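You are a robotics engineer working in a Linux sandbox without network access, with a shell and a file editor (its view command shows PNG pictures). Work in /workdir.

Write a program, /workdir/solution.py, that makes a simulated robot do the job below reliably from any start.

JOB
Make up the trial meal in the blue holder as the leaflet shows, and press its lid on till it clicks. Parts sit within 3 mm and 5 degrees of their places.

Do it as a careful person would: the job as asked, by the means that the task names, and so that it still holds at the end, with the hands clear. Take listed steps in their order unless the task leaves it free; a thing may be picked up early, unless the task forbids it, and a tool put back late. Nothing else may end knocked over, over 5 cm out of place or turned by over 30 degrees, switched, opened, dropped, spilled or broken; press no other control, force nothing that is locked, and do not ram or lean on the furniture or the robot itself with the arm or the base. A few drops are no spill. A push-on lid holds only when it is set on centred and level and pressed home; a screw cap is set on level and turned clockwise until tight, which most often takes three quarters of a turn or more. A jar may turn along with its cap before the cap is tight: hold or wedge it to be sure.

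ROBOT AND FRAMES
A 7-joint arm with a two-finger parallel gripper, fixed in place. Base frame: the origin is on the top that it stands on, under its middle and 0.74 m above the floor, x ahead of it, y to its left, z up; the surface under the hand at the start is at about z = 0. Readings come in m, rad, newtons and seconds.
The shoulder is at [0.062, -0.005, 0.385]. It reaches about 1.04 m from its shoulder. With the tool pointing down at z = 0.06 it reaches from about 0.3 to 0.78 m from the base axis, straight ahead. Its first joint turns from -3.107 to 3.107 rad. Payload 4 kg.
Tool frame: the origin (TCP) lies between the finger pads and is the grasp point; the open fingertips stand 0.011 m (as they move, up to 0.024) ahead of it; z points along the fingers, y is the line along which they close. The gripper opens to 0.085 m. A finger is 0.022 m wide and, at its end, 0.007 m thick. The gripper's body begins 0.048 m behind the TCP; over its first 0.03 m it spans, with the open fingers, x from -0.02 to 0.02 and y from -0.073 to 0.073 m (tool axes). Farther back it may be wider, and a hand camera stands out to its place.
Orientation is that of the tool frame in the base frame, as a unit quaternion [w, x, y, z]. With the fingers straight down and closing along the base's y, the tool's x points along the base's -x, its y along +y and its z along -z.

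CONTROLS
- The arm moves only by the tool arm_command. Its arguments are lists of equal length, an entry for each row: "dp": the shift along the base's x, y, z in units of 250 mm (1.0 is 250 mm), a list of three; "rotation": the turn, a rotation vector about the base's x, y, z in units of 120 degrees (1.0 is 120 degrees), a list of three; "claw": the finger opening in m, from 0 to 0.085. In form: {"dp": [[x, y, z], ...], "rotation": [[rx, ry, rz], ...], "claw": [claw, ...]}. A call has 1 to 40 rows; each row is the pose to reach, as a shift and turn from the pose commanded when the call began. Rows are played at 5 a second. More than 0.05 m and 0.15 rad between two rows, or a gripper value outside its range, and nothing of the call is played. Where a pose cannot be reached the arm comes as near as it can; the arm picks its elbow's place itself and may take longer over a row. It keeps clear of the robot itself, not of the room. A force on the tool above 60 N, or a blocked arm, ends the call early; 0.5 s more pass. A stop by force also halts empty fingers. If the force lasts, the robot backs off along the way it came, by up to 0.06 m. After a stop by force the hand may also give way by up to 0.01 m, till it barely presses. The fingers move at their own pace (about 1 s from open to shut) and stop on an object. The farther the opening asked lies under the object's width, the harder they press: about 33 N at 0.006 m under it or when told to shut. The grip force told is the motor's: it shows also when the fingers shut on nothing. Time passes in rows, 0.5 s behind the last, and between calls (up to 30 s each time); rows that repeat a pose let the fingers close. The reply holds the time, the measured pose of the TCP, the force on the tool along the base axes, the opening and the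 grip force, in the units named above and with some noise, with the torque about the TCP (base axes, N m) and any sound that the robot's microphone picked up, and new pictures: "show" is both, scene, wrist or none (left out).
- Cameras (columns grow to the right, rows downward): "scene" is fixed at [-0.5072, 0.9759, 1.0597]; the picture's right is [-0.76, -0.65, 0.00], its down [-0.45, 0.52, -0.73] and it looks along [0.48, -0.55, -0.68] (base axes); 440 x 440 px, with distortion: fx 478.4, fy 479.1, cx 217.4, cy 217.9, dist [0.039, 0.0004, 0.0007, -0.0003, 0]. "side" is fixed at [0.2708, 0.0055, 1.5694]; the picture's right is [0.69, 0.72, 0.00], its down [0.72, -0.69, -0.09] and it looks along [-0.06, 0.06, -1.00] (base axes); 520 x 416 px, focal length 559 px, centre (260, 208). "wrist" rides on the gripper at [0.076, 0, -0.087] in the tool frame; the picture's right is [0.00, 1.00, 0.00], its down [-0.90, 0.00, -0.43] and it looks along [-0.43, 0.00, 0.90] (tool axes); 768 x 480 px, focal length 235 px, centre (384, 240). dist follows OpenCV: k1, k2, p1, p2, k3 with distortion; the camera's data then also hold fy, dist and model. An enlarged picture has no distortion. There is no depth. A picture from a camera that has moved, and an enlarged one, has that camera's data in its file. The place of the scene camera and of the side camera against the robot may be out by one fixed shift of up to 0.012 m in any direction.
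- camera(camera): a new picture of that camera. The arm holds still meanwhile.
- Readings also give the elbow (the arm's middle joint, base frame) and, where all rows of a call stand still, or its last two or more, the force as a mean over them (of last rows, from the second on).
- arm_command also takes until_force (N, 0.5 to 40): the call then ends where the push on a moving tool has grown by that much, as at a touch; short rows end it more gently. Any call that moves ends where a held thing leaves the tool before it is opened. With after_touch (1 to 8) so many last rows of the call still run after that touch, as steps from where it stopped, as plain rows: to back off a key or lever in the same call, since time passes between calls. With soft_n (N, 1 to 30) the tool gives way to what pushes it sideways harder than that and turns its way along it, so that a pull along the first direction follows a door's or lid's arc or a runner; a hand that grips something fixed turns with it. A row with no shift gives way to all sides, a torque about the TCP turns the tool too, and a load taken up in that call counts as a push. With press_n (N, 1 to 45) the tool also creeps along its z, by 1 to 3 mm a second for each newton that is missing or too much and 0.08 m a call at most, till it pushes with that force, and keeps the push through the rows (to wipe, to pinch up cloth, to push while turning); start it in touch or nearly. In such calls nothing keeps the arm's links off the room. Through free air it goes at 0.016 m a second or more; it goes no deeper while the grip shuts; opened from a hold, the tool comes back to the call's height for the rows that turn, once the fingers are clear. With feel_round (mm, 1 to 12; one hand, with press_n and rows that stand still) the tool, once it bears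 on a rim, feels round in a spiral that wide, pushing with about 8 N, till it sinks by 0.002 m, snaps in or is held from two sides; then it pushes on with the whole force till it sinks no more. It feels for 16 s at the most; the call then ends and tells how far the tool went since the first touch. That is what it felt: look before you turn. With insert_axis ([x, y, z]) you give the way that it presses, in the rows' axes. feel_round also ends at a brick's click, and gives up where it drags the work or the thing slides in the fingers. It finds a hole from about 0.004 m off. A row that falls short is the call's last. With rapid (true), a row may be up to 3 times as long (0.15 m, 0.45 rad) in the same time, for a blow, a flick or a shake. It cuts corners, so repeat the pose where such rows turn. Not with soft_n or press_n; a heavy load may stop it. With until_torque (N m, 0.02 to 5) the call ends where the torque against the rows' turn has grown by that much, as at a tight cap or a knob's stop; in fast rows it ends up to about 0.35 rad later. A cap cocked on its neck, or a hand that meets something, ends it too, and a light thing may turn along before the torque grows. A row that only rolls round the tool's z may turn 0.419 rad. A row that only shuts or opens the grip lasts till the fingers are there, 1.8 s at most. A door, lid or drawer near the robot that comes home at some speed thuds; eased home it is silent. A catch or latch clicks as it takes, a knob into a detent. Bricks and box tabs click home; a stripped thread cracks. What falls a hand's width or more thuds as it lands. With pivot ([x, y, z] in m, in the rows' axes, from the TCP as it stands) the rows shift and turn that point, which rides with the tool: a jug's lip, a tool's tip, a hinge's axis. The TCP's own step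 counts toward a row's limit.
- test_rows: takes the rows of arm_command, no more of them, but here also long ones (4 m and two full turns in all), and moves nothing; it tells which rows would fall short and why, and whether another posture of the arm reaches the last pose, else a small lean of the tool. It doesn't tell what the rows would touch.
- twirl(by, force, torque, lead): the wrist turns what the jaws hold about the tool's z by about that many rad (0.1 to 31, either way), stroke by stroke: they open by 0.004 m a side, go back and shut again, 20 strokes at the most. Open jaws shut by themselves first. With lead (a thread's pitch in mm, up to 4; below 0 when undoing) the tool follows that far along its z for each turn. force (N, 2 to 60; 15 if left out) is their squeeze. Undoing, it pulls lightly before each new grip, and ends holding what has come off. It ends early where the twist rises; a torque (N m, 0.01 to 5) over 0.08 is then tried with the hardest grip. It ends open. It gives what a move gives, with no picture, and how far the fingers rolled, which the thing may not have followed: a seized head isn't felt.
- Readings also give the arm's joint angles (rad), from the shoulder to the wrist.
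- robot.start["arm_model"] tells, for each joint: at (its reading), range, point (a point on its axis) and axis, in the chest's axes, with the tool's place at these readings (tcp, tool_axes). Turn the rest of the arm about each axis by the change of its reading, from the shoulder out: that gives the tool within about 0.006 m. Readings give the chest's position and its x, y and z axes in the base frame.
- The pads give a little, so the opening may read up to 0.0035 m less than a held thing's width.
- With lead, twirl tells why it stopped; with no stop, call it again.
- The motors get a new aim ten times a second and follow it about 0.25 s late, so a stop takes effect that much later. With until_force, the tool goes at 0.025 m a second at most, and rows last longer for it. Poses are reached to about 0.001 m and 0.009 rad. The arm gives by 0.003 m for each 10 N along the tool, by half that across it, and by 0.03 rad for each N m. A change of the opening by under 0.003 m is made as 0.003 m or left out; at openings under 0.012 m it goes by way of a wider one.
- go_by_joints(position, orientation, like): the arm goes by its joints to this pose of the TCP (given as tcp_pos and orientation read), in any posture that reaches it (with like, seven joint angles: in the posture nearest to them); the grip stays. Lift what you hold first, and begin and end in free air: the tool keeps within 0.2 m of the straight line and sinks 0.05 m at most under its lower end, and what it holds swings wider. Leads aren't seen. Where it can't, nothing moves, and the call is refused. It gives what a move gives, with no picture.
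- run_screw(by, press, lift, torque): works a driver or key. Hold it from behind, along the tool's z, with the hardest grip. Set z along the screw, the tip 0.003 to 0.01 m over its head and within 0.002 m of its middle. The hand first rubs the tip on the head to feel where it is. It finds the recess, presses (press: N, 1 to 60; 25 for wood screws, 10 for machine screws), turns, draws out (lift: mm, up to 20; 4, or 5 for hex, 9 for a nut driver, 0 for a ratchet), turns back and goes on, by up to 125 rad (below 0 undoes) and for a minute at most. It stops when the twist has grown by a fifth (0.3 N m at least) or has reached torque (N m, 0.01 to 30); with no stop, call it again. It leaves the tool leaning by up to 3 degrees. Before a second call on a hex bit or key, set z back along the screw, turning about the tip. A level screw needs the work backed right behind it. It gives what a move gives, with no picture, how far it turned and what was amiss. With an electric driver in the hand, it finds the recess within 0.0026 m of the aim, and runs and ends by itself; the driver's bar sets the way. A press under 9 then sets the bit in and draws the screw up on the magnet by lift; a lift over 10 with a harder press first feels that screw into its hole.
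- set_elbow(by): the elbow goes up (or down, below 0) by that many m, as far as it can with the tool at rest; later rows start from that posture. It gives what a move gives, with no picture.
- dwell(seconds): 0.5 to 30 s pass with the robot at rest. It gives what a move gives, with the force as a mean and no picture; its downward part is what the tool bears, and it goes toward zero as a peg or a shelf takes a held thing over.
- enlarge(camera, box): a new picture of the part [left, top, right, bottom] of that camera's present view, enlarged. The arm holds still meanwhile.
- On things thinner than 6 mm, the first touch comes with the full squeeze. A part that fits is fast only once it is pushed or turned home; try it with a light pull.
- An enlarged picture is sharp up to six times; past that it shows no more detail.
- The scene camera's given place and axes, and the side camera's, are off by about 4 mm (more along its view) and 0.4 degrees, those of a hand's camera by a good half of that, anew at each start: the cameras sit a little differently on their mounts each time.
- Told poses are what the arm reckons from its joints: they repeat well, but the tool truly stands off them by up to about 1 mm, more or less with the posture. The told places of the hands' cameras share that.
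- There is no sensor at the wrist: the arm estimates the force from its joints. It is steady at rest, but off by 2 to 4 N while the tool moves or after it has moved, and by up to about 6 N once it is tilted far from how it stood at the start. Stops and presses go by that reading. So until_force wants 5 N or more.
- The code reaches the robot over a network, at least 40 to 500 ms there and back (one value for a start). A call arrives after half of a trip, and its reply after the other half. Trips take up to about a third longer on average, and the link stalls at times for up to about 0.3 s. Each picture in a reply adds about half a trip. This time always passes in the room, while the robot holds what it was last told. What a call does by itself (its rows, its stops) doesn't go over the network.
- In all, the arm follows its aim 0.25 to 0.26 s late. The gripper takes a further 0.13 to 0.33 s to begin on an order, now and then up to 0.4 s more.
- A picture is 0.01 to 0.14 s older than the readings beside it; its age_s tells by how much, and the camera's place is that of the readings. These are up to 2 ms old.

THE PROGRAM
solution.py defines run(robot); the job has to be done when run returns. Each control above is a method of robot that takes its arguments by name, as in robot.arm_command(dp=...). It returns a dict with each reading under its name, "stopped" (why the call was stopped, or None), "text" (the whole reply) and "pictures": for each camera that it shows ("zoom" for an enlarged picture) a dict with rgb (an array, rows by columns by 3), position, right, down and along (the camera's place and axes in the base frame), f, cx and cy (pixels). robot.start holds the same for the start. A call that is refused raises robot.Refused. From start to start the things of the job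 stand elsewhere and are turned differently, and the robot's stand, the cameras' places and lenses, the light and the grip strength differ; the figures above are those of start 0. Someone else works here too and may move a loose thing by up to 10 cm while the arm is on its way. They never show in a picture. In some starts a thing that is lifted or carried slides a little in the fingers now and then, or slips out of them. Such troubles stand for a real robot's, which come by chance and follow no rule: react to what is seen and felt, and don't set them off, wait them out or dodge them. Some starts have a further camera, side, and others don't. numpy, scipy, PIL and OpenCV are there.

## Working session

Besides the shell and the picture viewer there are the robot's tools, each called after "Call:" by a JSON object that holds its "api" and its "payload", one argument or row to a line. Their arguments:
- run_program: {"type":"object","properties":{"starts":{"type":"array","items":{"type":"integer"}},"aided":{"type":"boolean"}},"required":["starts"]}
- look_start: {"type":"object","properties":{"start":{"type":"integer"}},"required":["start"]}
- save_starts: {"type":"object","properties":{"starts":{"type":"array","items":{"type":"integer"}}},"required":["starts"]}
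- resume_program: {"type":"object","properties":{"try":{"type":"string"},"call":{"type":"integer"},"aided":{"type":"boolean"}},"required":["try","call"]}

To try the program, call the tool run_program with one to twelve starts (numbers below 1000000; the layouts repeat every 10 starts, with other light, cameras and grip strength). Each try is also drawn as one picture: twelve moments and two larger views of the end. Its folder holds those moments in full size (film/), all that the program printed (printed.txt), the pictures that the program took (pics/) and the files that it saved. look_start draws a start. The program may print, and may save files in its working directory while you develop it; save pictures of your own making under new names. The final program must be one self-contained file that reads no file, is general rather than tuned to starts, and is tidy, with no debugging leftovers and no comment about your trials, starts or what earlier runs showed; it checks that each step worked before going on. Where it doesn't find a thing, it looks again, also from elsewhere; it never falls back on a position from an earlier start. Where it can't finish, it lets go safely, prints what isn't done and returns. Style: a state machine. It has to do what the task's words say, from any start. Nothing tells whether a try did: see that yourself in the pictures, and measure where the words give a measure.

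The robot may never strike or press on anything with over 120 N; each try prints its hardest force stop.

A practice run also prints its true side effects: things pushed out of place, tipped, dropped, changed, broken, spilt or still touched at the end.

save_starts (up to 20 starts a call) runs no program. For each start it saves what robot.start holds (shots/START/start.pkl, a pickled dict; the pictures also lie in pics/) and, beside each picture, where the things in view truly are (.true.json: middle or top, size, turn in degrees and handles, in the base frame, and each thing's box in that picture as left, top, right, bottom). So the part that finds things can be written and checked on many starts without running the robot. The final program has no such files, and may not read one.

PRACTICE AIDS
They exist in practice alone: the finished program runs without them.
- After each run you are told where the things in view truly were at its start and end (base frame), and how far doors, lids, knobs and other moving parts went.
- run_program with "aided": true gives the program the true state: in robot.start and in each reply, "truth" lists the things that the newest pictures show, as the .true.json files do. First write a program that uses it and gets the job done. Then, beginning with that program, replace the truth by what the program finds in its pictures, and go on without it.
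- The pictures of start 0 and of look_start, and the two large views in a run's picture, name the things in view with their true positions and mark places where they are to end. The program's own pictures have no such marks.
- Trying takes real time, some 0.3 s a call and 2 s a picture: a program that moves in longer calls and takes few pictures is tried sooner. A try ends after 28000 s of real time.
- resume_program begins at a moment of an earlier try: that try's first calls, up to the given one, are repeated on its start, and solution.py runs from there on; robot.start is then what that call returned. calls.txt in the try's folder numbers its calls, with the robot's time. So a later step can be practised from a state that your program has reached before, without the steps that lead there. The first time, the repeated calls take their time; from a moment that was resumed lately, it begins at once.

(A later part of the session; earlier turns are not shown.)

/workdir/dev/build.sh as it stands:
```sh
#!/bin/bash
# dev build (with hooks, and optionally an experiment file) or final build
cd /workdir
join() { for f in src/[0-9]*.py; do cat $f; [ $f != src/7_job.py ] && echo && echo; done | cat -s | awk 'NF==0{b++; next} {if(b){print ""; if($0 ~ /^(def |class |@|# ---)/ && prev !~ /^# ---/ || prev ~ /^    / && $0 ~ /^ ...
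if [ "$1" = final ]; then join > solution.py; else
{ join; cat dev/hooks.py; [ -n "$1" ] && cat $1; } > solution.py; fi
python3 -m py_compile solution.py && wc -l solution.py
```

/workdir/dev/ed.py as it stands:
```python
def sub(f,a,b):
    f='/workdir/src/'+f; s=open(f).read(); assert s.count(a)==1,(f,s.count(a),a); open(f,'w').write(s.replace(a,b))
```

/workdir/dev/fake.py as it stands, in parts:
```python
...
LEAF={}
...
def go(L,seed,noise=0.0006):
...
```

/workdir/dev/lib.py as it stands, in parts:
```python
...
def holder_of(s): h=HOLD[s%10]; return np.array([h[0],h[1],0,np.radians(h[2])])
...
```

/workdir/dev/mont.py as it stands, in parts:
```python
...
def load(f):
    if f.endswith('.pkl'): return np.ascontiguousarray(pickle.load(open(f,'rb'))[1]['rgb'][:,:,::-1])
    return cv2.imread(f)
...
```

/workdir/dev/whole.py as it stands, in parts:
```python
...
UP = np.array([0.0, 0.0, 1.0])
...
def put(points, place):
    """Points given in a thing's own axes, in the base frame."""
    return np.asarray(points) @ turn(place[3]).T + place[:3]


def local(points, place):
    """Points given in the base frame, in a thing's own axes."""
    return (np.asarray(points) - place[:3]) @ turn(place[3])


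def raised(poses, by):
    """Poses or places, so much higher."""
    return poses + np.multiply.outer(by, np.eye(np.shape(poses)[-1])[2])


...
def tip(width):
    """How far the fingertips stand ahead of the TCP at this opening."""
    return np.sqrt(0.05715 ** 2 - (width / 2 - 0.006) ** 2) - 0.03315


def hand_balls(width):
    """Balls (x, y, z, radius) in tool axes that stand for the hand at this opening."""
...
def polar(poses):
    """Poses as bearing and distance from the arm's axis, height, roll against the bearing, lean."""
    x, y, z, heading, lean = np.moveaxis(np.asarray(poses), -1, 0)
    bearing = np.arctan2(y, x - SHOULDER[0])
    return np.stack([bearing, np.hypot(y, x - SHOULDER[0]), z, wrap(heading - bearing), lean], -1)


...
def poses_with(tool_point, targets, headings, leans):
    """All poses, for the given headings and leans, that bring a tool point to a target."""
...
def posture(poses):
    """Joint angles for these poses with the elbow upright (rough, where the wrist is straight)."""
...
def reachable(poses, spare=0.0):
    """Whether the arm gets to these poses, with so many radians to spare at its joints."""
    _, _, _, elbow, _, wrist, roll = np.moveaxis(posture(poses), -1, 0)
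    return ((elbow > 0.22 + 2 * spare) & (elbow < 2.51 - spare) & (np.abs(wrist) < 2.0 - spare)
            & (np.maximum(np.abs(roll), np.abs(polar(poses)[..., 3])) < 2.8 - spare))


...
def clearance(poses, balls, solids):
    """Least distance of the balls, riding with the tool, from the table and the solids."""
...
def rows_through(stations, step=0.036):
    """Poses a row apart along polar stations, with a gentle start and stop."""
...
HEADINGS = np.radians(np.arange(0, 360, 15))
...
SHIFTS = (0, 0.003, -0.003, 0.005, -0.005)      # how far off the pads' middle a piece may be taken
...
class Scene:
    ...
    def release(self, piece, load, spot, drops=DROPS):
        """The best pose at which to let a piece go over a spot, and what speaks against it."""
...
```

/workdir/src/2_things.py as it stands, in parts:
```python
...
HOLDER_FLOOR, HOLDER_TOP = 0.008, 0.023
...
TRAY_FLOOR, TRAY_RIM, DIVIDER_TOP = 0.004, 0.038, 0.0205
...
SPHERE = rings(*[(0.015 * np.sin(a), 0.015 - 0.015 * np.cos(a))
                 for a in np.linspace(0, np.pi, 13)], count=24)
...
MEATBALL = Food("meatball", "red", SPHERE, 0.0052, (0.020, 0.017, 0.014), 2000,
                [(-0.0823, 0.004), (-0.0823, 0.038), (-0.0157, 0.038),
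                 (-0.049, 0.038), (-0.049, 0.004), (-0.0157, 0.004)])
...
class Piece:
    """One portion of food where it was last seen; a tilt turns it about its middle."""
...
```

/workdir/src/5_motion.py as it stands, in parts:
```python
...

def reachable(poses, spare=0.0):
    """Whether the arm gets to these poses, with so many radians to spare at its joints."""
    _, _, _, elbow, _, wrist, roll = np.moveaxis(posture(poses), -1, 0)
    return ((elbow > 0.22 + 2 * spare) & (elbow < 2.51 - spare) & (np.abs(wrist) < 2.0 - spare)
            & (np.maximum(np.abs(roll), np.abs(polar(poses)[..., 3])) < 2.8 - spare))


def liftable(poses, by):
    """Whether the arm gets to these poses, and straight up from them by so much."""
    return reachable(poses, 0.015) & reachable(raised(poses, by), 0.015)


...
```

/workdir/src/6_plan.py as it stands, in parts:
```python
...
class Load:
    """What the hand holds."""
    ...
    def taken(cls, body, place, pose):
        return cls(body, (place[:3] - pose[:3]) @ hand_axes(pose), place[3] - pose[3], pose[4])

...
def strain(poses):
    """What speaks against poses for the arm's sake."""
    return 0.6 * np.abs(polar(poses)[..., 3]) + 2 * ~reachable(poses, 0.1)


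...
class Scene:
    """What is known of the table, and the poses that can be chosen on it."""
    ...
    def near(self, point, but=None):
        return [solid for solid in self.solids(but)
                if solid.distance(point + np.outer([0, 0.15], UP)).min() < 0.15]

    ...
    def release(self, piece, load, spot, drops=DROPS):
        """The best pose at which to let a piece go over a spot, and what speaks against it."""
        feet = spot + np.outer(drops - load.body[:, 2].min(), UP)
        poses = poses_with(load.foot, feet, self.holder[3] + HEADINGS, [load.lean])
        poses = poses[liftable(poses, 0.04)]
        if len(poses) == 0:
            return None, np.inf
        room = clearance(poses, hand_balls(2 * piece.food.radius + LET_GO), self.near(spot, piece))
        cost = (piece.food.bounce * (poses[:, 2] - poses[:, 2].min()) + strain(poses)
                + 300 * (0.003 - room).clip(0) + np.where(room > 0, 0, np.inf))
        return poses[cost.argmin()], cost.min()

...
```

```bash
cd /workdir/dev; cat > q4.py <<'E'
from fake import *
old=W.route
def route(a,b,balls,solids):
    r=old(a,b,balls,solids)
    if r is None:
        print('start',polar(a),posture(a),'\ngoal',polar(b),posture(b),reachable(b)); rows=rows_through([polar(a),polar(b)],0.04); print(np.c_[posture(rows),reachable(rows)]); pickle.dump((a,b,balls,solids),open('/tmp/r.pkl','wb')); sys.exit()
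    return r
W.route=route
go(4,0)
E
python3 q4.py; grep -n "carry_food" ../runs/03[78]_start11[48]/log.txt | grep "lean -" | cut -c1-140
```

```text
start [ 1.705  0.462  0.096 -0.134 -0.314] [ 1.74   0.746  0.     2.133 -0.198 -0.056  0.037] 
goal [ 0.762  0.247  0.1   -1.548 -0.314] [ 1.134  0.693  0.     2.467  0.964  0.294 -2.9  ] False
[[ 1.728  0.743  0.     2.146 -0.266 -0.07   0.066  1.   ]
 [ 1.706  0.737  0.     2.17  -0.379 -0.095  0.111  1.   ]
 [ 1.678  0.731  0.     2.198 -0.505 -0.126  0.147  1.   ]
 [ 1.651  0.726  0.     2.225 -0.607 -0.155  0.157  1.   ]
 [ 1.624  0.721  0.     2.249 -0.69  -0.18   0.146  1.   ]
 [ 1.598  0.717  0.     2.271 -0.757 -0.202  0.121  1.   ]
 [ 1.571  0.713  0.     2.292 -0.812 -0.221  0.082  1.   ]
 [ 1.544  0.71   0.     2.311 -0.855 -0.236  0.032  1.   ]
 [ 1.516  0.708  0.     2.328 -0.884 -0.248 -0.032  1.   ]
 [ 1.488  0.705  0.     2.344 -0.894 -0.255 -0.114  1.   ]
 [ 1.46   0.703  0.     2.359 -0.874 -0.255 -0.225  1.   ]
 [ 1.43   0.702  0.     2.372 -0.801 -0.243 -0.387  1.   ]
 [ 1.399  0.7    0.     2.385 -0.625 -0.202 -0.652  1.   ]
 [ 1.366  0.699  0.     2.397 -0.266 -0.093 -1.112  1.   ]
 [ 1.333  0.697  0.     2.408  0.244  0.086 -1.738  1.   ]
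 [ 1.298  0.696  0.     2.419  0.633  0.211 -2.227  1.   ]
 [ 1.261  0.695  0.     2.43   0.832  0.263 -2.511  1.   ]
 [ 1.223  0.694  0.     2.442  0.922  0.284 -2.683  1.   ]
 [ 1.184  0.694  0.     2.453  0.958  0.292 -2.799  1.   ]
 [ 1.152  0.693  0.     2.462  0.965  0.294 -2.867  0.   ]
 [ 1.134  0.693  0.     2.467  0.964  0.294 -2.9    0.   ]]
../runs/037_start114/log.txt:111: 161.6    carry_food off [0.0, 0.0] drop 3.5 hd 0 lean -6
../runs/038_start118/log.txt:164: 239.3    carry_food off [23.0, 0.0] drop 0.5 hd 90 lean -0
../runs/038_start118/log.txt:843:1289.4    carry_food off [-90.7, 167.3] drop 2.4 hd 120 lean -4
```

```bash
cd /workdir/dev; python3 - <<'E'
from ed import sub
sub('5_motion.py', "def reachable(poses, spare=0.0):", "def reachable(poses, spare=0.0, most_roll=2.8):")
sub('5_motion.py', "            & (np.maximum(np.abs(roll), np.abs(polar(poses)[..., 3])) < 2.8 - spare))", "            & (np.abs(roll) < most_roll - spare) & (np.abs(polar(poses)[..., 3]) < 2.8 - spare))")
sub('5_motion.py', "        if (reachable(rows) | ~reachable(start)).all() \\", "        if (reachable(rows, most_roll=3.0) | ~reachable(start)).all() \\")
sub('6_plan.py', "poses = poses[liftable(poses, 0.04)]", "poses = poses[liftable(poses, 0.046)]")
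sub('6_plan.py', '''    return 0.6 * np.abs(polar(poses)[..., 3]) + 2 * ~reachable(poses, 0.1)
''', '''    return (0.6 * np.abs(polar(poses)[..., 3]) + 2 * ~reachable(poses, 0.1)
            + 2 * posture(poses)[..., 4] ** 2)
''')
E
python3 fake.py 0 2 4 5 6 & python3 fake.py 8 9 1 3 7; wait
```

```text
The meal is made up and closed.
8 14 rows 2292 calls 282 nudges 8 aside 0 m5/16 m0/0 m2/0 m0/0 m2/4 m38/-18 g0/12 g9/16 g10/8 r4/16 r3/12 p23/25 p26/-12 p12/16 61s
The meal is made up and closed.
0 14 rows 2531 calls 339 nudges 14 aside 0 m3/0 m1/0 m3/0 m1/0 m3/0 m3/0 g1/0 g7/0 g9/0 r5/16 r2/4 p0/16 p0/12 p12/16 78s
The meal is made up and closed.
9 14 rows 2301 calls 315 nudges 12 aside 0 m6/-24 m1/0 m3/0 m1/0 m3/0 m3/0 g1/8 g7/0 g9/0 r7/25 r2/0 p1/16 p1/4 p11/4 87s
The meal is made up and closed.
2 14 rows 2232 calls 288 nudges 9 aside 0 m5/-12 m0/0 m3/0 m1/0 m3/0 m3/0 g1/8 g7/0 g9/0 r5/16 r3/4 p1/20 p1/12 p12/16 73s
The meal is made up and closed.
4 14 rows 2450 calls 299 nudges 10 aside 0 m3/-6 m0/0 m3/4 m0/0 m2/4 m38/-18 g0/12 g9/16 g10/8 r4/16 r2/8 p23/25 p26/-12 p13/16 59s
The meal is made up and closed.
1 14 rows 2648 calls 350 nudges 15 aside 0 m4/-6 m1/0 m3/0 m1/0 m38/-24 m3/4 g1/4 g20/-12 g9/0 r5/16 r3/4 p1/20 p1/16 p12/12 69s
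The meal is made up and closed.
5 14 rows 2082 calls 256 nudges 6 aside 0 m7/-18 m0/-12 m3/-6 m0/-6 m3/0 m3/0 g1/8 g7/0 g9/0 r3/8 r2/0 p1/16 p1/4 p11/4 85s
The meal is made up and closed.
3 14 rows 2552 calls 345 nudges 14 aside 1 p0/0 m3/-6 m1/-6 m3/0 m1/0 m3/0 m3/4 g1/8 g7/0 g9/0 r4/12 r3/8 p1/16 p1/12 p13/16 85s
The meal is made up and closed.
7 14 rows 2371 calls 291 nudges 9 aside 0 m2/0 m0/-6 m6/16 m1/0 m3/0 m2/4 g0/12 g20/-12 g8/0 r4/16 r3/8 p1/20 p0/16 p12/12 68s
The meal is made up and closed.
6 14 rows 2164 calls 286 nudges 9 aside 0 m6/-24 m1/0 m3/0 m1/0 m3/0 m3/0 g1/0 g7/0 g9/0 r7/25 r2/0 p1/16 p1/4 p11/4 84s
```

```bash
cd /workdir; for r in 037_start114 037_start111 038_start117 031_start58; do echo $r; grep -B1 -A3 "carry_food off \[0\|carry_food off \[-\?[0-9][0-9]\.0, -\?0.0\|carry_food off \[-\?0.0" runs/$r/log.txt | awk '/carry_food/{s=$0} /until_force/{match($0,/q \[[^]]*\]/); q=substr($0,RSTART,RLENGTH); sub(/.*carry_food /,"",s); print "  ",s,q}' | cut -c1-110; done
```

```text
037_start114
   off [0.0, 0.0] drop 3.5 hd 0 lean -6 q [1.59, 1.02, 0.9, 2.29, -1.36, 0.69, -1.2]
   off [23.0, -0.0] drop 0.5 hd 90 lean 0 q [0.76, 0.82, 0.0, 2.34, -0.01, -0.02, -0.75]
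   off [0.0, 0.0] drop 2.5 hd 90 lean 4 q [1.0, 0.88, 0.56, 2.39, -1.53, 0.47, 0.94]
   off [-0.0, -20.0] drop 0.5 hd -180 lean 8 q [1.03, 0.82, 0.19, 2.3, -0.34, 0.14, 1.01]
   off [0.0, 0.0] drop 2.5 hd 135 lean 4 q [0.85, 0.8, 0.04, 2.38, -0.65, 0.05, 0.61]
   off [0.0, 0.0] drop 2.5 hd 135 lean 4 q [0.7, 0.81, -0.04, 2.45, -0.47, -0.06, 0.53]
   off [26.0, -0.0] drop 0.5 hd 90 lean 8 q [0.7, 0.86, -0.16, 2.4, -1.02, -0.03, 0.2]
   off [0.0, 0.0] drop 9.5 hd 105 lean 16 q [0.78, 0.84, 0.14, 2.35, -0.79, 0.31, 0.38]
   off [0.0, 0.0] drop 9.5 hd 105 lean 8 q [0.83, 0.8, -0.01, 2.4, -0.86, 0.09, 0.27]
   off [0.3803 0.1502 0.    ] drop 1.4 hd 150 lean 31 q [0.94, 1.13, 0.5, 1.64, -0.28, 0.95, 0.66]
   off [0.3803 0.1502 0.    ] drop 0.5 hd 120 lean 4 q [0.66, 0.89, 0.3, 2.11, -0.78, 0.32, 0.83]
   off [0.0, 0.0] drop 4.5 hd 105 lean 16 q [0.8, 0.87, 0.37, 2.41, -1.11, 0.4, 0.88]
   off [0.0, 0.0] drop 3.5 hd 75 lean 12 q [0.63, 0.85, 0.37, 2.38, -1.29, 0.42, 0.69]
   off [0.0, 0.0] drop 23.0 hd 135 lean 25 q [0.96, 0.9, 0.5, 2.37, -0.68, 0.47, 0.92]
   off [0.0, -23.0] drop 0.5 hd -180 lean 25 q [1.11, 0.97, 0.38, 2.38, -0.12, 0.17, 0.86]
   off [0.0, 0.0] drop 20.0 hd 165 lean 16 q [0.84, 0.82, 0.25, 2.48, -0.11, 0.09, 0.78]
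037_start111
   off [0.0, 0.0] drop 3.5 hd -180 lean -6 q [-0.18, 0.83, -0.23, 2.38, -0.62, -0.15, 1.43]
   off [23.0, 0.0] drop 0.5 hd 90 lean 0 q [-0.03, 0.83, 0.03, 2.29, -0.89, 0.03, 0.15]
   off [0.0, 0.0] drop 2.5 hd 90 lean 0 q [-0.28, 0.82, -0.17, 2.36, -1.36, -0.13, 0.72]
   off [0.0, -23.0] drop 0.5 hd 165 lean 0 q [0.0, 0.82, 0.03, 2.36, 0.54, -0.05, -0.01]
   off [0.0, 0.0] drop 2.5 hd 135 lean 0 q [0.03, 0.8, 0.03, 2.4, 0.41, -0.06, -0.42]
   off [0.0, 0.0] drop 3.5 hd 135 lean 4 q [-0.05, 0.8, 0.04, 2.4, -0.87, 0.02, 0.93]
   off [23.0, -0.0] drop 0.5 hd 90 lean 4 q [0.02, 0.84, -0.08, 2.39, -0.37, -0.04, -0.49]
   off [0.0, 0.0] drop 8.5 hd 105 lean 12 q [0.09, 0.83, 0.25, 2.36, -1.03, 0.33, 0.61]
   off [0.0, 0.0] drop 8.5 hd 90 lean 0 q [0.08, 0.8, -0.05, 2.47, -0.28, -0.13, -0.62]
   off [0.0, 0.0] drop 4.5 hd 90 lean 16 q [-0.37, 0.84, -0.04, 2.38, -0.47, 0.19, 0.02]
   off [0.0, 0.0] drop 2.5 hd 75 lean 8 q [-0.13, 0.84, 0.36, 2.38, -1.4, 0.36, 0.74]
   off [0.0, 17.0] drop 0.5 hd 165 lean 20 q [-0.26, 0.92, -0.28, 2.39, 1.24, 0.44, -0.69]
   off [0.0, 0.0] drop 12.5 hd -180 lean 25 q [0.13, 0.88, 0.11, 2.37, 0.74, 0.3, -0.02]
038_start117
   off [0.0, 0.0] drop 3.5 hd -180 lean 0 q [0.09, 0.8, 0.01, 2.3, -0.26, 0.04, 0.96]
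   off [23.0, 0.0] drop 0.5 hd 90 lean -6 q [0.03, 0.84, -0.02, 2.36, -0.65, -0.16, -0.18]
   off [0.0, 0.0] drop 5.5 hd 90 lean 16 q [-0.42, 0.86, -0.17, 2.11, -0.01, 0.42, -0.47]
   off [-0.0, -23.0] drop 0.5 hd -180 lean 0 q [0.02, 0.83, 0.04, 2.35, 0.78, -0.05, 0.03]
   off [0.0, 0.0] drop 2.5 hd 135 lean -0 q [-0.08, 0.81, -0.13, 2.39, -0.99, -0.11, 0.98]
   off [0.0, 0.0] drop 2.5 hd 135 lean 4 q [-0.07, 0.8, -0.0, 2.39, 0.4, 0.02, -0.33]
   off [23.0, 0.0] drop 0.5 hd 90 lean 12 q [-0.22, 0.88, -0.25, 2.28, 0.28, 0.17, -1.01]
   off [0.0, 0.0] drop 9.5 hd 105 lean 12 q [-0.19, 0.83, -0.14, 2.34, 0.07, 0.18, -0.5]
   off [0.0, 0.0] drop 8.5 hd 90 lean 0 q [0.41, 0.83, 0.38, 2.47, -1.96, 0.3, 1.05]
   off [0.0, 0.0] drop 3.5 hd 90 lean 16 q [-0.0, 0.89, 0.46, 2.39, -1.21, 0.51, 0.8]
   off [0.0, 0.0] drop 3.5 hd 75 lean 8 q [-0.45, 0.81, -0.09, 2.36, -0.21, 0.08, -0.45]
   off [-0.0, 17.0] drop 1.5 hd 165 lean 20 q [0.05, 0.9, 0.13, 2.4, 0.53, 0.17, 0.04]
   off [0.0, -23.0] drop 0.5 hd -180 lean 20 q [0.08, 0.9, 0.17, 2.38, 0.88, 0.16, -0.06]
   off [0.0, 0.0] drop 12.5 hd 165 lean 12 q [-0.05, 0.82, 0.2, 2.48, -0.42, 0.02, 1.14]
031_start58
   off [0.0, 0.0] drop 5.5 hd -180 lean 16 q [1.39, 0.9, 0.47, 2.12, -0.49, 0.48, 1.0]
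   off [0.0, 0.0] drop 2.5 hd 135 lean 8 q [0.84, 0.82, 0.14, 2.38, -0.85, 0.13, 0.9]
   off [0.0, 0.0] drop 2.5 hd 150 lean 0 q [0.72, 0.82, -0.14, 2.44, -0.74, -0.16, 0.97]
   off [23.0, 0.0] drop 0.5 hd 90 lean 0 q [0.69, 0.83, -0.09, 2.34, -1.0, -0.08, 0.25]
   off [0.0, 0.0] drop 2.5 hd 90 lean 0 q [0.55, 0.82, -0.13, 2.44, -0.72, -0.14, 0.06]
   off [0.0, 0.0] drop 13.5 hd 90 lean 0 q [0.73, 0.76, -0.0, 2.37, 0.08, -0.0, -0.82]
   off [26.0, -0.0] drop 0.5 hd 90 lean 8 q [0.72, 0.86, -0.14, 2.4, -0.29, -0.02, -0.52]
   off [0.0, 0.0] drop 9.5 hd 105 lean 16 q [0.95, 0.86, 0.35, 2.36, -1.04, 0.43, 0.63]
   off [0.0, 0.0] drop 10.5 hd 105 lean 8 q [0.8, 0.8, -0.06, 2.41, -0.53, 0.05, -0.05]
   off [0.0, 0.0] drop 3.5 hd 105 lean 16 q [0.75, 0.86, 0.28, 2.42, -1.09, 0.32, 0.84]
   off [0.0, 0.0] drop 4.5 hd 75 lean 12 q [0.58, 0.84, 0.31, 2.38, -1.26, 0.37, 0.66]
   off [0.0, 0.0] drop 23.0 hd 135 lean 25 q [0.51, 0.85, -0.12, 2.36, 0.42, 0.4, -0.25]
   off [0.0, -23.0] drop 0.5 hd -180 lean 25 q [1.17, 0.98, 0.46, 2.39, -0.52, 0.19, 1.27]
   off [0.0, 0.0] drop 13.5 hd 165 lean 16 q [0.86, 0.84, 0.26, 2.49, -0.43, 0.05, 1.09]
```

```bash
cd /workdir/dev; python3 - <<'E'
from ed import sub
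sub('6_plan.py', "poses = poses[liftable(poses, 0.046)]", "poses = poses[liftable(poses, 0.04)]")
E
cat > q5.py <<'E'
from fake import *
h=holder_of(4); tray=raised(h,HOLDER_FLOOR); sc=Scene(h,LEAF[4],tray)
S=put(np.c_[MEATBALL.slots,[TRAY_FLOOR]*6],tray); sc.inside=[Piece(MEATBALL,s) for s in S[:5]]
for hd in (90,105,120,135,150,165,180):
  for lean in (0,4,8,12):
    tips=UP*(0.03-0.014); g=poses_with((0,0,tip(0.03)),tips,[0],[np.radians(lean)])[0]; load=Load.taken(SPHERE,np.zeros(4),g)
    p=poses_with(load.foot,S[5]+UP*0.003,[h[3]+np.radians(hd)],[load.lean])[0]
    if hd in (90,135): print(hd,lean,posture(p),posture(raised(p,0.04))[3:],liftable(p,0.04),round(1000*clearance(p,hand_balls(0.0335),sc.near(S[5])),1))
E
python3 q5.py; python3 fake.py 4 & python3 fake.py 1; wait
```

```text
90 0 [ 0.733  0.819  0.     2.514  0.    -0.191 -0.733] [ 2.515  0.    -0.031 -0.733] False -5.6
90 4 [ 0.675  0.811  0.     2.457  0.204 -0.08  -0.877] [ 2.458 -0.207  0.084 -0.466] True -5.6
90 8 [ 0.624  0.813  0.     2.398 -0.288  0.065 -0.331] [ 2.4   -0.332  0.198 -0.293] True -5.6
90 12 [ 0.579  0.824  0.     2.337 -0.479  0.191 -0.096] [ 2.341 -0.347  0.306 -0.237] True -5.6
135 0 [ 0.733  0.819  0.     2.514  0.    -0.191  0.052] [ 2.515  0.    -0.031  0.052] False -3.2
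135 4 [ 0.738  0.809  0.     2.44  -0.011 -0.038  0.059] [2.441 0.017 0.109 0.031] True -3.5
135 8 [0.741 0.812 0.    2.366 0.031 0.103 0.013] [2.368 0.022 0.237 0.022] True -3.6
135 12 [0.745 0.824 0.    2.292 0.031 0.234 0.01 ] [2.296 0.022 0.357 0.019] True -3.6
The meal is made up and closed.
4 14 rows 2448 calls 299 nudges 10 aside 0 m3/-6 m0/0 m3/4 m0/0 m2/4 m38/-18 g0/12 g9/16 g10/8 r4/16 r2/8 p29/16 p32/-12 p13/16 58s
The meal is made up and closed.
1 14 rows 2686 calls 359 nudges 16 aside 0 m4/-6 m1/0 m3/0 m1/0 m3/0 m3/4 g1/4 g9/12 g9/0 r5/16 r3/8 p1/20 p1/20 p12/12 71s
```

```bash
cd /workdir/dev; cat > q6.py <<'E'
from fake import *
old=W.Scene.grasp
def grasp(sc,piece,now,leans,spot=None):
    g=old(sc,piece,now,leans,spot)
    if len(sc.inside) in (5,11,12) and spot is not None:
        f=piece.food
        print(f.name,'spot',local(spot,sc.tray)*1000,'piece',piece.foot,'chosen lean',np.degrees(g[0][4]),[ (local(p.foot,sc.tray)[:2]*1000).round(1).tolist() for p in sc.inside][-5:])
        for lean in leans:
            row=[]
            for shift in SHIFTS:
                gp=poses_with((shift,0,tip(2*f.radius)),piece.foot+UP*(f.height-f.bites[-1]),sc.holder[3]+HEADINGS,[lean]); ok=liftable(gp,0.06)
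                room=clearance(gp,np.r_[hand_balls(2*f.radius),hand_balls(2*f.radius+0.007)],sc.near(piece.foot,piece))
                row.append(f"{sc.release(piece,Load.taken(f.body,np.r_[piece.foot,0],gp[0]),spot)[1]:5.1f}({(ok&(room>0)).sum()})")
            print(round(np.degrees(lean)),*row)
        sc.seen=getattr(sc,'seen',0)+1
    return g
def once(sc,piece,now,leans,spot=None):
    if getattr(sc,'last',None)==len(sc.inside): return old(sc,piece,now,leans,spot)
    sc.last=len(sc.inside); return grasp(sc,piece,now,leans,spot)
W.Scene.grasp=once
go(4,0)
E
python3 q6.py
```

```text
meatball spot [-15.7   4.    4. ] piece [-0.002  0.465  0.   ] chosen lean -18.0 [[-16.5, 38.5], [-83.1, 4.1], [-83.0, 38.3], [-49.8, 37.7], [-49.6, 4.1]]
0   inf(22)   inf(22)   inf(22)   inf(22)   inf(22)
4  22.7(22)   8.9(22)  23.9(22)   6.9(22)  21.8(22)
8  20.9(22)   6.9(22)  23.6(22)   6.6(22)  23.6(22)
12  22.3(22)   8.9(22)  21.7(22)   6.7(22)  22.4(22)
16  20.9(20)   8.9(20)  18.9(20)   6.7(20)  22.2(20)
20  19.5(18)   6.9(18)  19.0(18)   6.8(18)  20.4(18)
25  17.3(18)   6.9(18)  18.7(18)   6.8(18)  20.0(18)
-6  26.1(20)  24.3(20)  26.1(20)  24.3(20)  26.2(20)
-12  24.0(20)  22.0(20)  22.9(20)  26.0(20)  24.1(20)
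-18   4.3(20)   inf(20)   4.2(20)   inf(20)   4.2(20)
-24   inf(20)   inf(20)   inf(20)   inf(20)   inf(20)
pea portion spot [ 80.  -36.3   4. ] piece [0.386 0.051 0.   ] chosen lean 16.0 [[-82.2, -36.0], [-48.9, -36.1], [-15.6, -37.9], [29.7, 27.8], [31.1, -27.6]]
0   inf(22)   inf(22)   inf(22)   inf(22)   inf(22)
4   inf(20)   inf(20)   inf(20)   inf(20)   inf(20)
8   inf(20)   inf(19)   inf(20)   inf(19)   inf(20)
12   inf(18)   inf(18)   inf(18)   inf(18)   inf(18)
16   inf(17)   inf(17)  17.2(17)   inf(17)  25.3(17)
20  23.1(14)  23.1(15)  23.0(13)  23.0(16)  23.1(13)
25  21.0(12)  21.1(12)  20.9(12)  21.0(12)  21.1(11)
-6   inf(20)   inf(20)   inf(19)   inf(20)   inf(19)
-12   inf(18)   inf(18)   inf(18)   inf(18)   inf(18)
-18   inf(8)   inf(7)   inf(8)   inf(7)   inf(8)
-24   inf(4)   inf(4)   inf(4)   inf(4)   inf(4)
pea portion spot [80.  36.3  4. ] piece [ 0.343 -0.264  0.01 ] chosen lean -12.000000000000002 [[-49.2, -35.5], [-16.3, -37.6], [28.7, 27.8], [31.4, -28.4], [80.0, -36.8]]
0   inf(21)   inf(21)   inf(21)   inf(21)   inf(21)
4   inf(21)   inf(21)   inf(21)   inf(21)  23.1(21)
8  25.0(21)  23.1(21)  25.2(21)  23.0(21)  25.3(21)
12  23.3(18)  23.1(18)  23.5(18)  21.2(18)  23.6(18)
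16  23.5(17)  23.3(17)  23.7(17)  23.1(17)  25.7(17)
20  23.7(16)  23.4(17)  25.8(16)  23.2(17)  26.0(16)
25  25.8(16)  23.6(16)  26.2(16)  23.4(16)  26.4(16)
-6   inf(20)  26.4(20)   inf(20)  26.5(20)   inf(20)
-12   3.4(19)   3.5(19)   3.3(19)   3.5(19)   3.2(19)
-18   inf(19)   inf(19)   inf(19)   inf(19)   inf(19)
-24   inf(16)   inf(15)   inf(16)   inf(15)   inf(17)
The meal is made up and closed.
4 14 rows 2448 calls 299 nudges 10 aside 0 m3/-6 m0/0 m3/4 m0/0 m2/4 m38/-18 g0/12 g9/16 g10/8 r4/16 r2/8 p29/16 p32/-12 p13/16 63s
```

```bash
cd /workdir/dev; python3 - <<'E'
from ed import sub
sub('6_plan.py', '''        poses = poses[liftable(poses, 0.04)]
''', '''        lowest, poses = poses[:, 2].min(), poses[liftable(poses, 0.04)]
''')
sub('6_plan.py', "(poses[:, 2] - poses[:, 2].min()) + strain", "(poses[:, 2] - lowest) + strain")
E
python3 fake.py 4 0 2 5 6 & python3 fake.py 8 9 1 3 7; wait
```

```text
The meal is made up and closed.
4 14 rows 2345 calls 282 nudges 8 aside 0 m3/-6 m0/0 m3/4 m0/0 m2/4 m3/8 g0/12 g9/16 g10/8 r4/16 r3/8 p23/25 p0/20 p12/16 60s
The meal is made up and closed.
8 14 rows 2311 calls 280 nudges 8 aside 0 m5/16 m0/0 m2/0 m0/0 m2/4 m3/20 g0/12 g9/16 g10/8 r4/16 r3/12 p23/25 p0/20 p12/16 61s
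The meal is made up and closed.
0 14 rows 2531 calls 339 nudges 14 aside 0 m3/0 m1/0 m3/0 m1/0 m3/0 m3/0 g1/0 g7/0 g9/0 r5/16 r2/4 p0/16 p0/12 p12/16 75s
The meal is made up and closed.
9 14 rows 2301 calls 315 nudges 12 aside 0 m6/-24 m1/0 m3/0 m1/0 m3/0 m3/0 g1/8 g7/0 g9/0 r7/25 r2/0 p1/16 p1/4 p11/4 84s
The meal is made up and closed.
2 14 rows 2232 calls 288 nudges 9 aside 0 m5/-12 m0/0 m3/0 m1/0 m3/0 m3/0 g1/8 g7/0 g9/0 r5/16 r3/4 p1/20 p1/12 p12/16 69s
The meal is made up and closed.
1 14 rows 2686 calls 359 nudges 16 aside 0 m4/-6 m1/0 m3/0 m1/0 m3/0 m3/4 g1/4 g9/12 g9/0 r5/16 r3/8 p1/20 p1/20 p12/12 67s
The meal is made up and closed.
5 14 rows 2082 calls 256 nudges 6 aside 0 m7/-18 m0/-12 m3/-6 m0/-6 m3/0 m3/0 g1/8 g7/0 g9/0 r3/8 r2/0 p1/16 p1/4 p11/4 88s
The meal is made up and closed.
3 14 rows 2552 calls 345 nudges 14 aside 1 p0/0 m3/-6 m1/-6 m3/0 m1/0 m3/0 m3/4 g1/8 g7/0 g9/0 r4/12 r3/8 p1/16 p1/12 p13/16 86s
The meal is made up and closed.
7 14 rows 2335 calls 289 nudges 9 aside 0 m2/0 m0/-6 m6/16 m1/0 m3/0 m2/4 g0/12 g8/12 g8/0 r4/16 r3/8 p0/20 p1/16 p12/12 67s
The meal is made up and closed.
6 14 rows 2164 calls 286 nudges 9 aside 0 m6/-24 m1/0 m3/0 m1/0 m3/0 m3/0 g1/0 g7/0 g9/0 r7/25 r2/0 p1/16 p1/4 p11/4 83s
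```

```bash
cd /workdir; dev/build.sh dev/stress1.py
```

```text
2082 solution.py
```

Call:
{"api": "run_program", "payload": {
  "starts": [111,112,113,118,120,124],
  "aided": true
}}

```text
start 111: the program ran to its end; ended at 3220 s after 1389 calls; force stops 0; side effects: none; picture: runs/039_start111/film.png
truly, at the start (base frame, m): four-part tray middle [0.499, 0.113, 0.019], turned 131.0 degrees; frozen meatball middle [0.518, 0.391, 0.015], turned 164.0 degrees; frozen meatball middle [0.632, 0.415, 0.015], turned -58.0 degrees; frozen meatball middle [0.436, -0.095, 0.015], turned 149.0 degrees; frozen meatball middle [0.345, 0.327, 0.015], turned -50.0 degrees; frozen meatball middle [0.655, 0.18, 0.025], turned -169.0 degrees; frozen meatball middle [0.738, 0.276, 0.015], turned 110.0 degrees; gravy pellet middle [0.222, -0.364, 0.01], turned -102.0 degrees; gravy pellet middle [-0.03, -0.325, 0.02], turned 156.0 degrees; gravy pellet middle [0.078, -0.385, 0.02], turned -144.0 degrees; rice portion middle [0.088, -0.509, 0.012], turned -91.0 degrees; rice portion middle [0.014, -0.243, 0.022], turned -68.0 degrees; pea portion middle [0.162, -0.474, 0.011], turned -19.0 degrees; pea portion middle [-0.121, -0.205, 0.011], turned -177.0 degrees; pea portion middle [-0.096, -0.3, 0.011], turned -17.0 degrees; clear lid middle [0.162, -0.205, 0.013], turned -45.0 degrees
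truly, at the end (base frame, m): four-part tray middle [0.311, -0.027, 0.027], turned -135.0 degrees; frozen meatball middle [0.374, -0.02, 0.027], turned 154.0 degrees; frozen meatball middle [0.397, 0.003, 0.027], turned -154.0 degrees; frozen meatball middle [0.349, 0.003, 0.027], turned 165.0 degrees; frozen meatball middle [0.326, -0.02, 0.027], turned -97.0 degrees; frozen meatball middle [0.35, -0.044, 0.027], turned 136.0 degrees; frozen meatball middle [0.374, 0.028, 0.027], turned 141.0 degrees; gravy pellet middle [0.321, 0.032, 0.022], turned -73.0 degrees; gravy pellet middle [0.344, 0.055, 0.022], turned -146.0 degrees; gravy pellet middle [0.297, 0.008, 0.022], turned -176.0 degrees; rice portion middle [0.312, -0.062, 0.032], turned -122.0 degrees; rice portion middle [0.27, -0.03, 0.024], turned -9.0 degrees; pea portion middle [0.162, -0.474, 0.011], turned -19.0 degrees; pea portion middle [-0.121, -0.205, 0.011], turned -177.0 degrees; pea portion middle [-0.096, -0.3, 0.011], turned -17.0 degrees; clear lid middle [0.162, -0.205, 0.013], turned -45.0 degrees
place_food: SIMULATED slip
place_food: SIMULATED slip
fetch_food: the fingers met something on their way down
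fetch_food: the fingers met something on their way down
fetch_food: the fingers met something on their way down
fetch_food: the fingers met something on their way down
fetch_food: the fingers met something on their way down
fetch_food: the fingers met something on their way down
fetch_food: the fingers met something on their way down
fetch_food: the fingers met something on their way down
fetch_food: the fingers met something on their way down
fetch_food: the fingers met something on their way down
fetch_food: the fingers met something on their way down
fetch_food: the fingers met something on their way down
fetch_food: the fingers met something on their way down
fetch_food: the fingers met something on their way down
fetch_food: the fingers met something on their way down
fetch_food: the fingers met something on their way down
fetch_food: the fingers met something on their way down
fetch_food: the fingers met something on their way down
fetch_food: the fingers met something on their way down
Not done: a rice portion lies 6.7 mm off; a pea portion is missing; a pea portion is missing; a pea portion is missing; the lid is not pressed home.

start 112: the program ran to its end; ended at 1253 s after 594 calls; force stops 0; side effects: none; picture: runs/039_start112/film.png
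truly, at the start (base frame, m): four-part tray middle [0.286, 0.446, 0.019], turned 178.0 degrees; frozen meatball middle [0.232, 0.649, 0.025], turned 173.0 degrees; frozen meatball middle [0.016, 0.365, 0.015], turned 79.0 degrees; frozen meatball middle [0.292, 0.761, 0.015], turned 179.0 degrees; frozen meatball middle [0.385, 0.564, 0.025], turned -144.0 degrees; frozen meatball middle [0.069, 0.685, 0.015], turned -170.0 degrees; frozen meatball middle [0.098, 0.362, 0.015], turned -135.0 degrees; gravy pellet middle [0.391, -0.15, 0.02], turned 131.0 degrees; gravy pellet middle [0.242, -0.145, 0.02], turned 177.0 degrees; gravy pellet middle [0.49, -0.171, 0.01], turned 18.0 degrees; rice portion middle [0.39, -0.252, 0.022], turned -135.0 degrees; rice portion middle [0.182, -0.162, 0.022], turned -23.0 degrees; pea portion middle [0.206, -0.347, 0.011], turned 173.0 degrees; pea portion middle [0.066, -0.181, 0.011], turned 144.0 degrees; pea portion middle [0.25, -0.289, 0.011], turned 35.0 degrees; clear lid middle [0.292, -0.039, 0.013], turned -3.0 degrees
truly, at the end (base frame, m): four-part tray middle [0.241, 0.199, 0.027], turned -90.0 degrees; frozen meatball middle [0.245, 0.215, 0.027], turned 146.0 degrees; frozen meatball middle [0.245, 0.248, 0.027], turned 36.0 degrees; frozen meatball middle [0.244, 0.281, 0.027], turned -164.0 degrees; frozen meatball middle [0.279, 0.215, 0.027], turned 155.0 degrees; frozen meatball middle [0.278, 0.281, 0.027], turned 108.0 degrees; frozen meatball middle [0.278, 0.248, 0.026], turned -152.0 degrees; gravy pellet middle [0.205, 0.214, 0.021], turned 161.0 degrees; gravy pellet middle [0.205, 0.281, 0.021], turned -153.0 degrees; gravy pellet middle [0.205, 0.247, 0.021], turned 46.0 degrees; rice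 portion middle [0.268, 0.169, 0.024], turned -75.0 degrees; rice portion middle [0.214, 0.168, 0.024], turned 50.0 degrees; pea portion middle [0.241, 0.12, 0.023], turned 101.0 degrees; pea portion middle [0.204, 0.118, 0.023], turned -59.0 degrees; pea portion middle [0.278, 0.119, 0.023], turned 170.0 degrees; clear lid middle [0.241, 0.199, 0.052], turned 90.0 degrees
place_food: SIMULATED slip
place_food: SIMULATED slip
place_food: SIMULATED slip
The meal is made up and closed.

start 113: the program ran to its end; ended at 1525 s after 723 calls; force stops 0; side effects: none; picture: runs/039_start113/film.png
truly, at the start (base frame, m): four-part tray middle [0.314, 0.426, 0.019], turned -178.0 degrees; frozen meatball middle [0.362, 0.616, 0.025], turned -109.0 degrees; frozen meatball middle [0.328, 0.565, 0.025], turned 165.0 degrees; frozen meatball middle [0.164, 0.724, 0.015], turned 70.0 degrees; frozen meatball middle [0.383, 0.554, 0.025], turned -142.0 degrees; frozen meatball middle [0.537, 0.52, 0.015], turned 56.0 degrees; frozen meatball middle [0.273, 0.711, 0.015], turned -142.0 degrees; gravy pellet middle [0.164, -0.224, 0.02], turned 167.0 degrees; gravy pellet middle [0.408, -0.165, 0.01], turned -128.0 degrees; gravy pellet middle [0.46, -0.281, 0.01], turned -118.0 degrees; rice portion middle [0.233, -0.158, 0.022], turned -144.0 degrees; rice portion middle [0.052, -0.25, 0.022], turned 5.0 degrees; pea portion middle [0.18, -0.308, 0.016], turned -177.0 degrees; pea portion middle [0.364, 0.157, 0.011], turned 157.0 degrees; pea portion middle [0.236, 0.238, 0.019], turned 0.0 degrees; clear lid middle [0.305, -0.032, 0.013], turned -1.0 degrees
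truly, at the end (base frame, m): four-part tray middle [0.239, 0.199, 0.027], turned -90.0 degrees; frozen meatball middle [0.277, 0.248, 0.027], turned -88.0 degrees; frozen meatball middle [0.244, 0.216, 0.027], turned 152.0 degrees; frozen meatball middle [0.278, 0.282, 0.027], turned -30.0 degrees; frozen meatball middle [0.244, 0.248, 0.026], turned 76.0 degrees; frozen meatball middle [0.278, 0.215, 0.027], turned -35.0 degrees; frozen meatball middle [0.243, 0.281, 0.027], turned -127.0 degrees; gravy pellet middle [0.205, 0.248, 0.021], turned -101.0 degrees; gravy pellet middle [0.203, 0.281, 0.021], turned -101.0 degrees; gravy pellet middle [0.204, 0.214, 0.021], turned -73.0 degrees; rice portion middle [0.213, 0.168, 0.024], turned -100.0 degrees; rice portion middle [0.267, 0.168, 0.024], turned 110.0 degrees; pea portion middle [0.24, 0.118, 0.023], turned -75.0 degrees; pea portion middle [0.203, 0.117, 0.023], turned -163.0 degrees; pea portion middle [0.278, 0.119, 0.023], turned 14.0 degrees; clear lid middle [0.239, 0.199, 0.052], turned 90.0 degrees
place_food: SIMULATED slip
place_food: SIMULATED slip
place_food: SIMULATED slip
The meal is made up and closed.

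start 118: the program ran to its end; ended at 1522 s after 722 calls; force stops 0; side effects: none; picture: runs/039_start118/film.png
truly, at the start (base frame, m): four-part tray middle [0.28, 0.376, 0.019], turned -179.0 degrees; frozen meatball middle [0.505, 0.663, 0.015], turned -156.0 degrees; frozen meatball middle [0.503, 0.466, 0.015], turned -142.0 degrees; frozen meatball middle [0.411, 0.486, 0.025], turned -13.0 degrees; frozen meatball middle [0.251, 0.51, 0.025], turned 50.0 degrees; frozen meatball middle [0.076, 0.288, 0.015], turned -37.0 degrees; frozen meatball middle [0.193, 0.529, 0.015], turned -118.0 degrees; gravy pellet middle [0.343, -0.349, 0.01], turned 150.0 degrees; gravy pellet middle [0.248, -0.335, 0.01], turned -173.0 degrees; gravy pellet middle [0.249, -0.27, 0.02], turned -14.0 degrees; rice portion middle [0.458, -0.302, 0.012], turned -170.0 degrees; rice portion middle [0.114, -0.345, 0.012], turned -52.0 degrees; pea portion middle [0.276, -0.21, 0.021], turned 53.0 degrees; pea portion middle [0.509, -0.164, 0.011], turned 55.0 degrees; pea portion middle [0.381, 0.126, 0.011], turned -133.0 degrees; clear lid middle [0.291, -0.067, 0.013], turned -4.0 degrees
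truly, at the end (base frame, m): four-part tray middle [0.239, 0.151, 0.027], turned -90.0 degrees; frozen meatball middle [0.245, 0.233, 0.027], turned 87.0 degrees; frozen meatball middle [0.277, 0.233, 0.027], turned 160.0 degrees; frozen meatball middle [0.277, 0.2, 0.027], turned 3.0 degrees; frozen meatball middle [0.243, 0.165, 0.027], turned 15.0 degrees; frozen meatball middle [0.278, 0.167, 0.027], turned -127.0 degrees; frozen meatball middle [0.243, 0.199, 0.027], turned -147.0 degrees; gravy pellet middle [0.205, 0.199, 0.021], turned -152.0 degrees; gravy pellet middle [0.205, 0.165, 0.021], turned -100.0 degrees; gravy pellet middle [0.205, 0.232, 0.021], turned 26.0 degrees; rice portion middle [0.266, 0.12, 0.024], turned -126.0 degrees; rice portion middle [0.212, 0.119, 0.024], turned 50.0 degrees; pea portion middle [0.202, 0.071, 0.023], turned 148.0 degrees; pea portion middle [0.241, 0.07, 0.023], turned 179.0 degrees; pea portion middle [0.276, 0.071, 0.023], turned -102.0 degrees; clear lid middle [0.239, 0.151, 0.052], turned 90.0 degrees
fetch_food: a meatball is not where it was
place_food: SIMULATED slip
place_food: SIMULATED slip
place_food: SIMULATED slip
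The meal is made up and closed.

start 120: the program ran to its end; ended at 1606 s after 789 calls; force stops 0; side effects: none; picture: runs/039_start120/film.png
truly, at the start (base frame, m): four-part tray middle [0.199, 0.423, 0.019], turned 1.0 degrees; frozen meatball middle [0.106, 0.678, 0.025], turned 57.0 degrees; frozen meatball middle [0.127, 0.619, 0.025], turned 115.0 degrees; frozen meatball middle [0.354, 0.442, 0.015], turned -57.0 degrees; frozen meatball middle [0.418, 0.423, 0.015], turned 11.0 degrees; frozen meatball middle [0.011, 0.453, 0.015], turned 4.0 degrees; frozen meatball middle [0.509, 0.543, 0.015], turned -48.0 degrees; gravy pellet middle [0.472, -0.136, 0.01], turned -159.0 degrees; gravy pellet middle [0.43, -0.189, 0.01], turned 180.0 degrees; gravy pellet middle [0.313, -0.138, 0.02], turned 14.0 degrees; rice portion middle [0.341, -0.268, 0.02], turned -29.0 degrees; rice portion middle [0.057, -0.2, 0.012], turned -4.0 degrees; pea portion middle [0.173, -0.313, 0.011], turned 148.0 degrees; pea portion middle [0.455, -0.242, 0.011], turned -39.0 degrees; pea portion middle [0.222, -0.198, 0.021], turned 121.0 degrees; clear lid middle [0.3, -0.02, 0.013], turned 0.0 degrees
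truly, at the end (base frame, m): four-part tray middle [0.24, 0.199, 0.027], turned -90.0 degrees; frozen meatball middle [0.243, 0.249, 0.027], turned 10.0 degrees; frozen meatball middle [0.244, 0.216, 0.027], turned 75.0 degrees; frozen meatball middle [0.277, 0.215, 0.027], turned -114.0 degrees; frozen meatball middle [0.277, 0.281, 0.027], turned -10.0 degrees; frozen meatball middle [0.277, 0.249, 0.027], turned -12.0 degrees; frozen meatball middle [0.244, 0.281, 0.027], turned -4.0 degrees; gravy pellet middle [0.203, 0.249, 0.021], turned -143.0 degrees; gravy pellet middle [0.203, 0.216, 0.021], turned -152.0 degrees; gravy pellet middle [0.203, 0.281, 0.021], turned 49.0 degrees; rice portion middle [0.267, 0.169, 0.024], turned 90.0 degrees; rice portion middle [0.212, 0.168, 0.024], turned 26.0 degrees; pea portion middle [0.275, 0.12, 0.023], turned -40.0 degrees; pea portion middle [0.24, 0.12, 0.023], turned 68.0 degrees; pea portion middle [0.203, 0.119, 0.023], turned -113.0 degrees; clear lid middle [0.24, 0.199, 0.052], turned 90.0 degrees
place_food: SIMULATED slip
place_food: SIMULATED slip
place_food: SIMULATED slip
The meal is made up and closed.

start 124: the program ran to its end; ended at 1777 s after 908 calls; force stops 0; side effects: none; picture: runs/039_start124/film.png
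truly, at the start (base frame, m): four-part tray middle [0.327, 0.353, 0.019], turned -177.0 degrees; frozen meatball middle [0.079, 0.238, 0.015], turned -179.0 degrees; frozen meatball middle [-0.003, 0.465, 0.015], turned 32.0 degrees; frozen meatball middle [0.342, 0.703, 0.015], turned 86.0 degrees; frozen meatball middle [0.454, 0.595, 0.015], turned 158.0 degrees; frozen meatball middle [0.13, 0.362, 0.015], turned 72.0 degrees; frozen meatball middle [0.055, 0.509, 0.015], turned 114.0 degrees; gravy pellet middle [0.21, -0.288, 0.02], turned 18.0 degrees; gravy pellet middle [0.236, -0.379, 0.01], turned -77.0 degrees; gravy pellet middle [0.257, -0.271, 0.02], turned 89.0 degrees; rice portion middle [0.516, -0.226, 0.012], turned -51.0 degrees; rice portion middle [0.195, -0.212, 0.022], turned -124.0 degrees; pea portion middle [0.326, -0.371, 0.011], turned 70.0 degrees; pea portion middle [0.342, -0.263, 0.021], turned -51.0 degrees; pea portion middle [0.387, 0.051, 0.011], turned 107.0 degrees; clear lid middle [0.294, -0.075, 0.013], turned -6.0 degrees
truly, at the end (base frame, m): four-part tray middle [0.24, 0.15, 0.027], turned -90.0 degrees; frozen meatball middle [0.28, 0.167, 0.027], turned 90.0 degrees; frozen meatball middle [0.243, 0.165, 0.027], turned -16.0 degrees; frozen meatball middle [0.244, 0.232, 0.027], turned 120.0 degrees; frozen meatball middle [0.277, 0.232, 0.027], turned 108.0 degrees; frozen meatball middle [0.28, 0.199, 0.027], turned 53.0 degrees; frozen meatball middle [0.245, 0.198, 0.026], turned 102.0 degrees; gravy pellet middle [0.204, 0.231, 0.021], turned 80.0 degrees; gravy pellet middle [0.203, 0.166, 0.021], turned -2.0 degrees; gravy pellet middle [0.203, 0.198, 0.021], turned 149.0 degrees; rice portion middle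 [0.267, 0.119, 0.024], turned -5.0 degrees; rice portion middle [0.213, 0.119, 0.024], turned 101.0 degrees; pea portion middle [0.239, 0.07, 0.023], turned 102.0 degrees; pea portion middle [0.276, 0.069, 0.023], turned 62.0 degrees; pea portion middle [0.203, 0.07, 0.023], turned 106.0 degrees; clear lid middle [0.24, 0.15, 0.052], turned 90.0 degrees
fetch_food: the fingers did not shut on a meatball
place_food: SIMULATED slip
looking for the gravy pellet
place_food: SIMULATED slip
place_food: SIMULATED slip
The meal is made up and closed.
```

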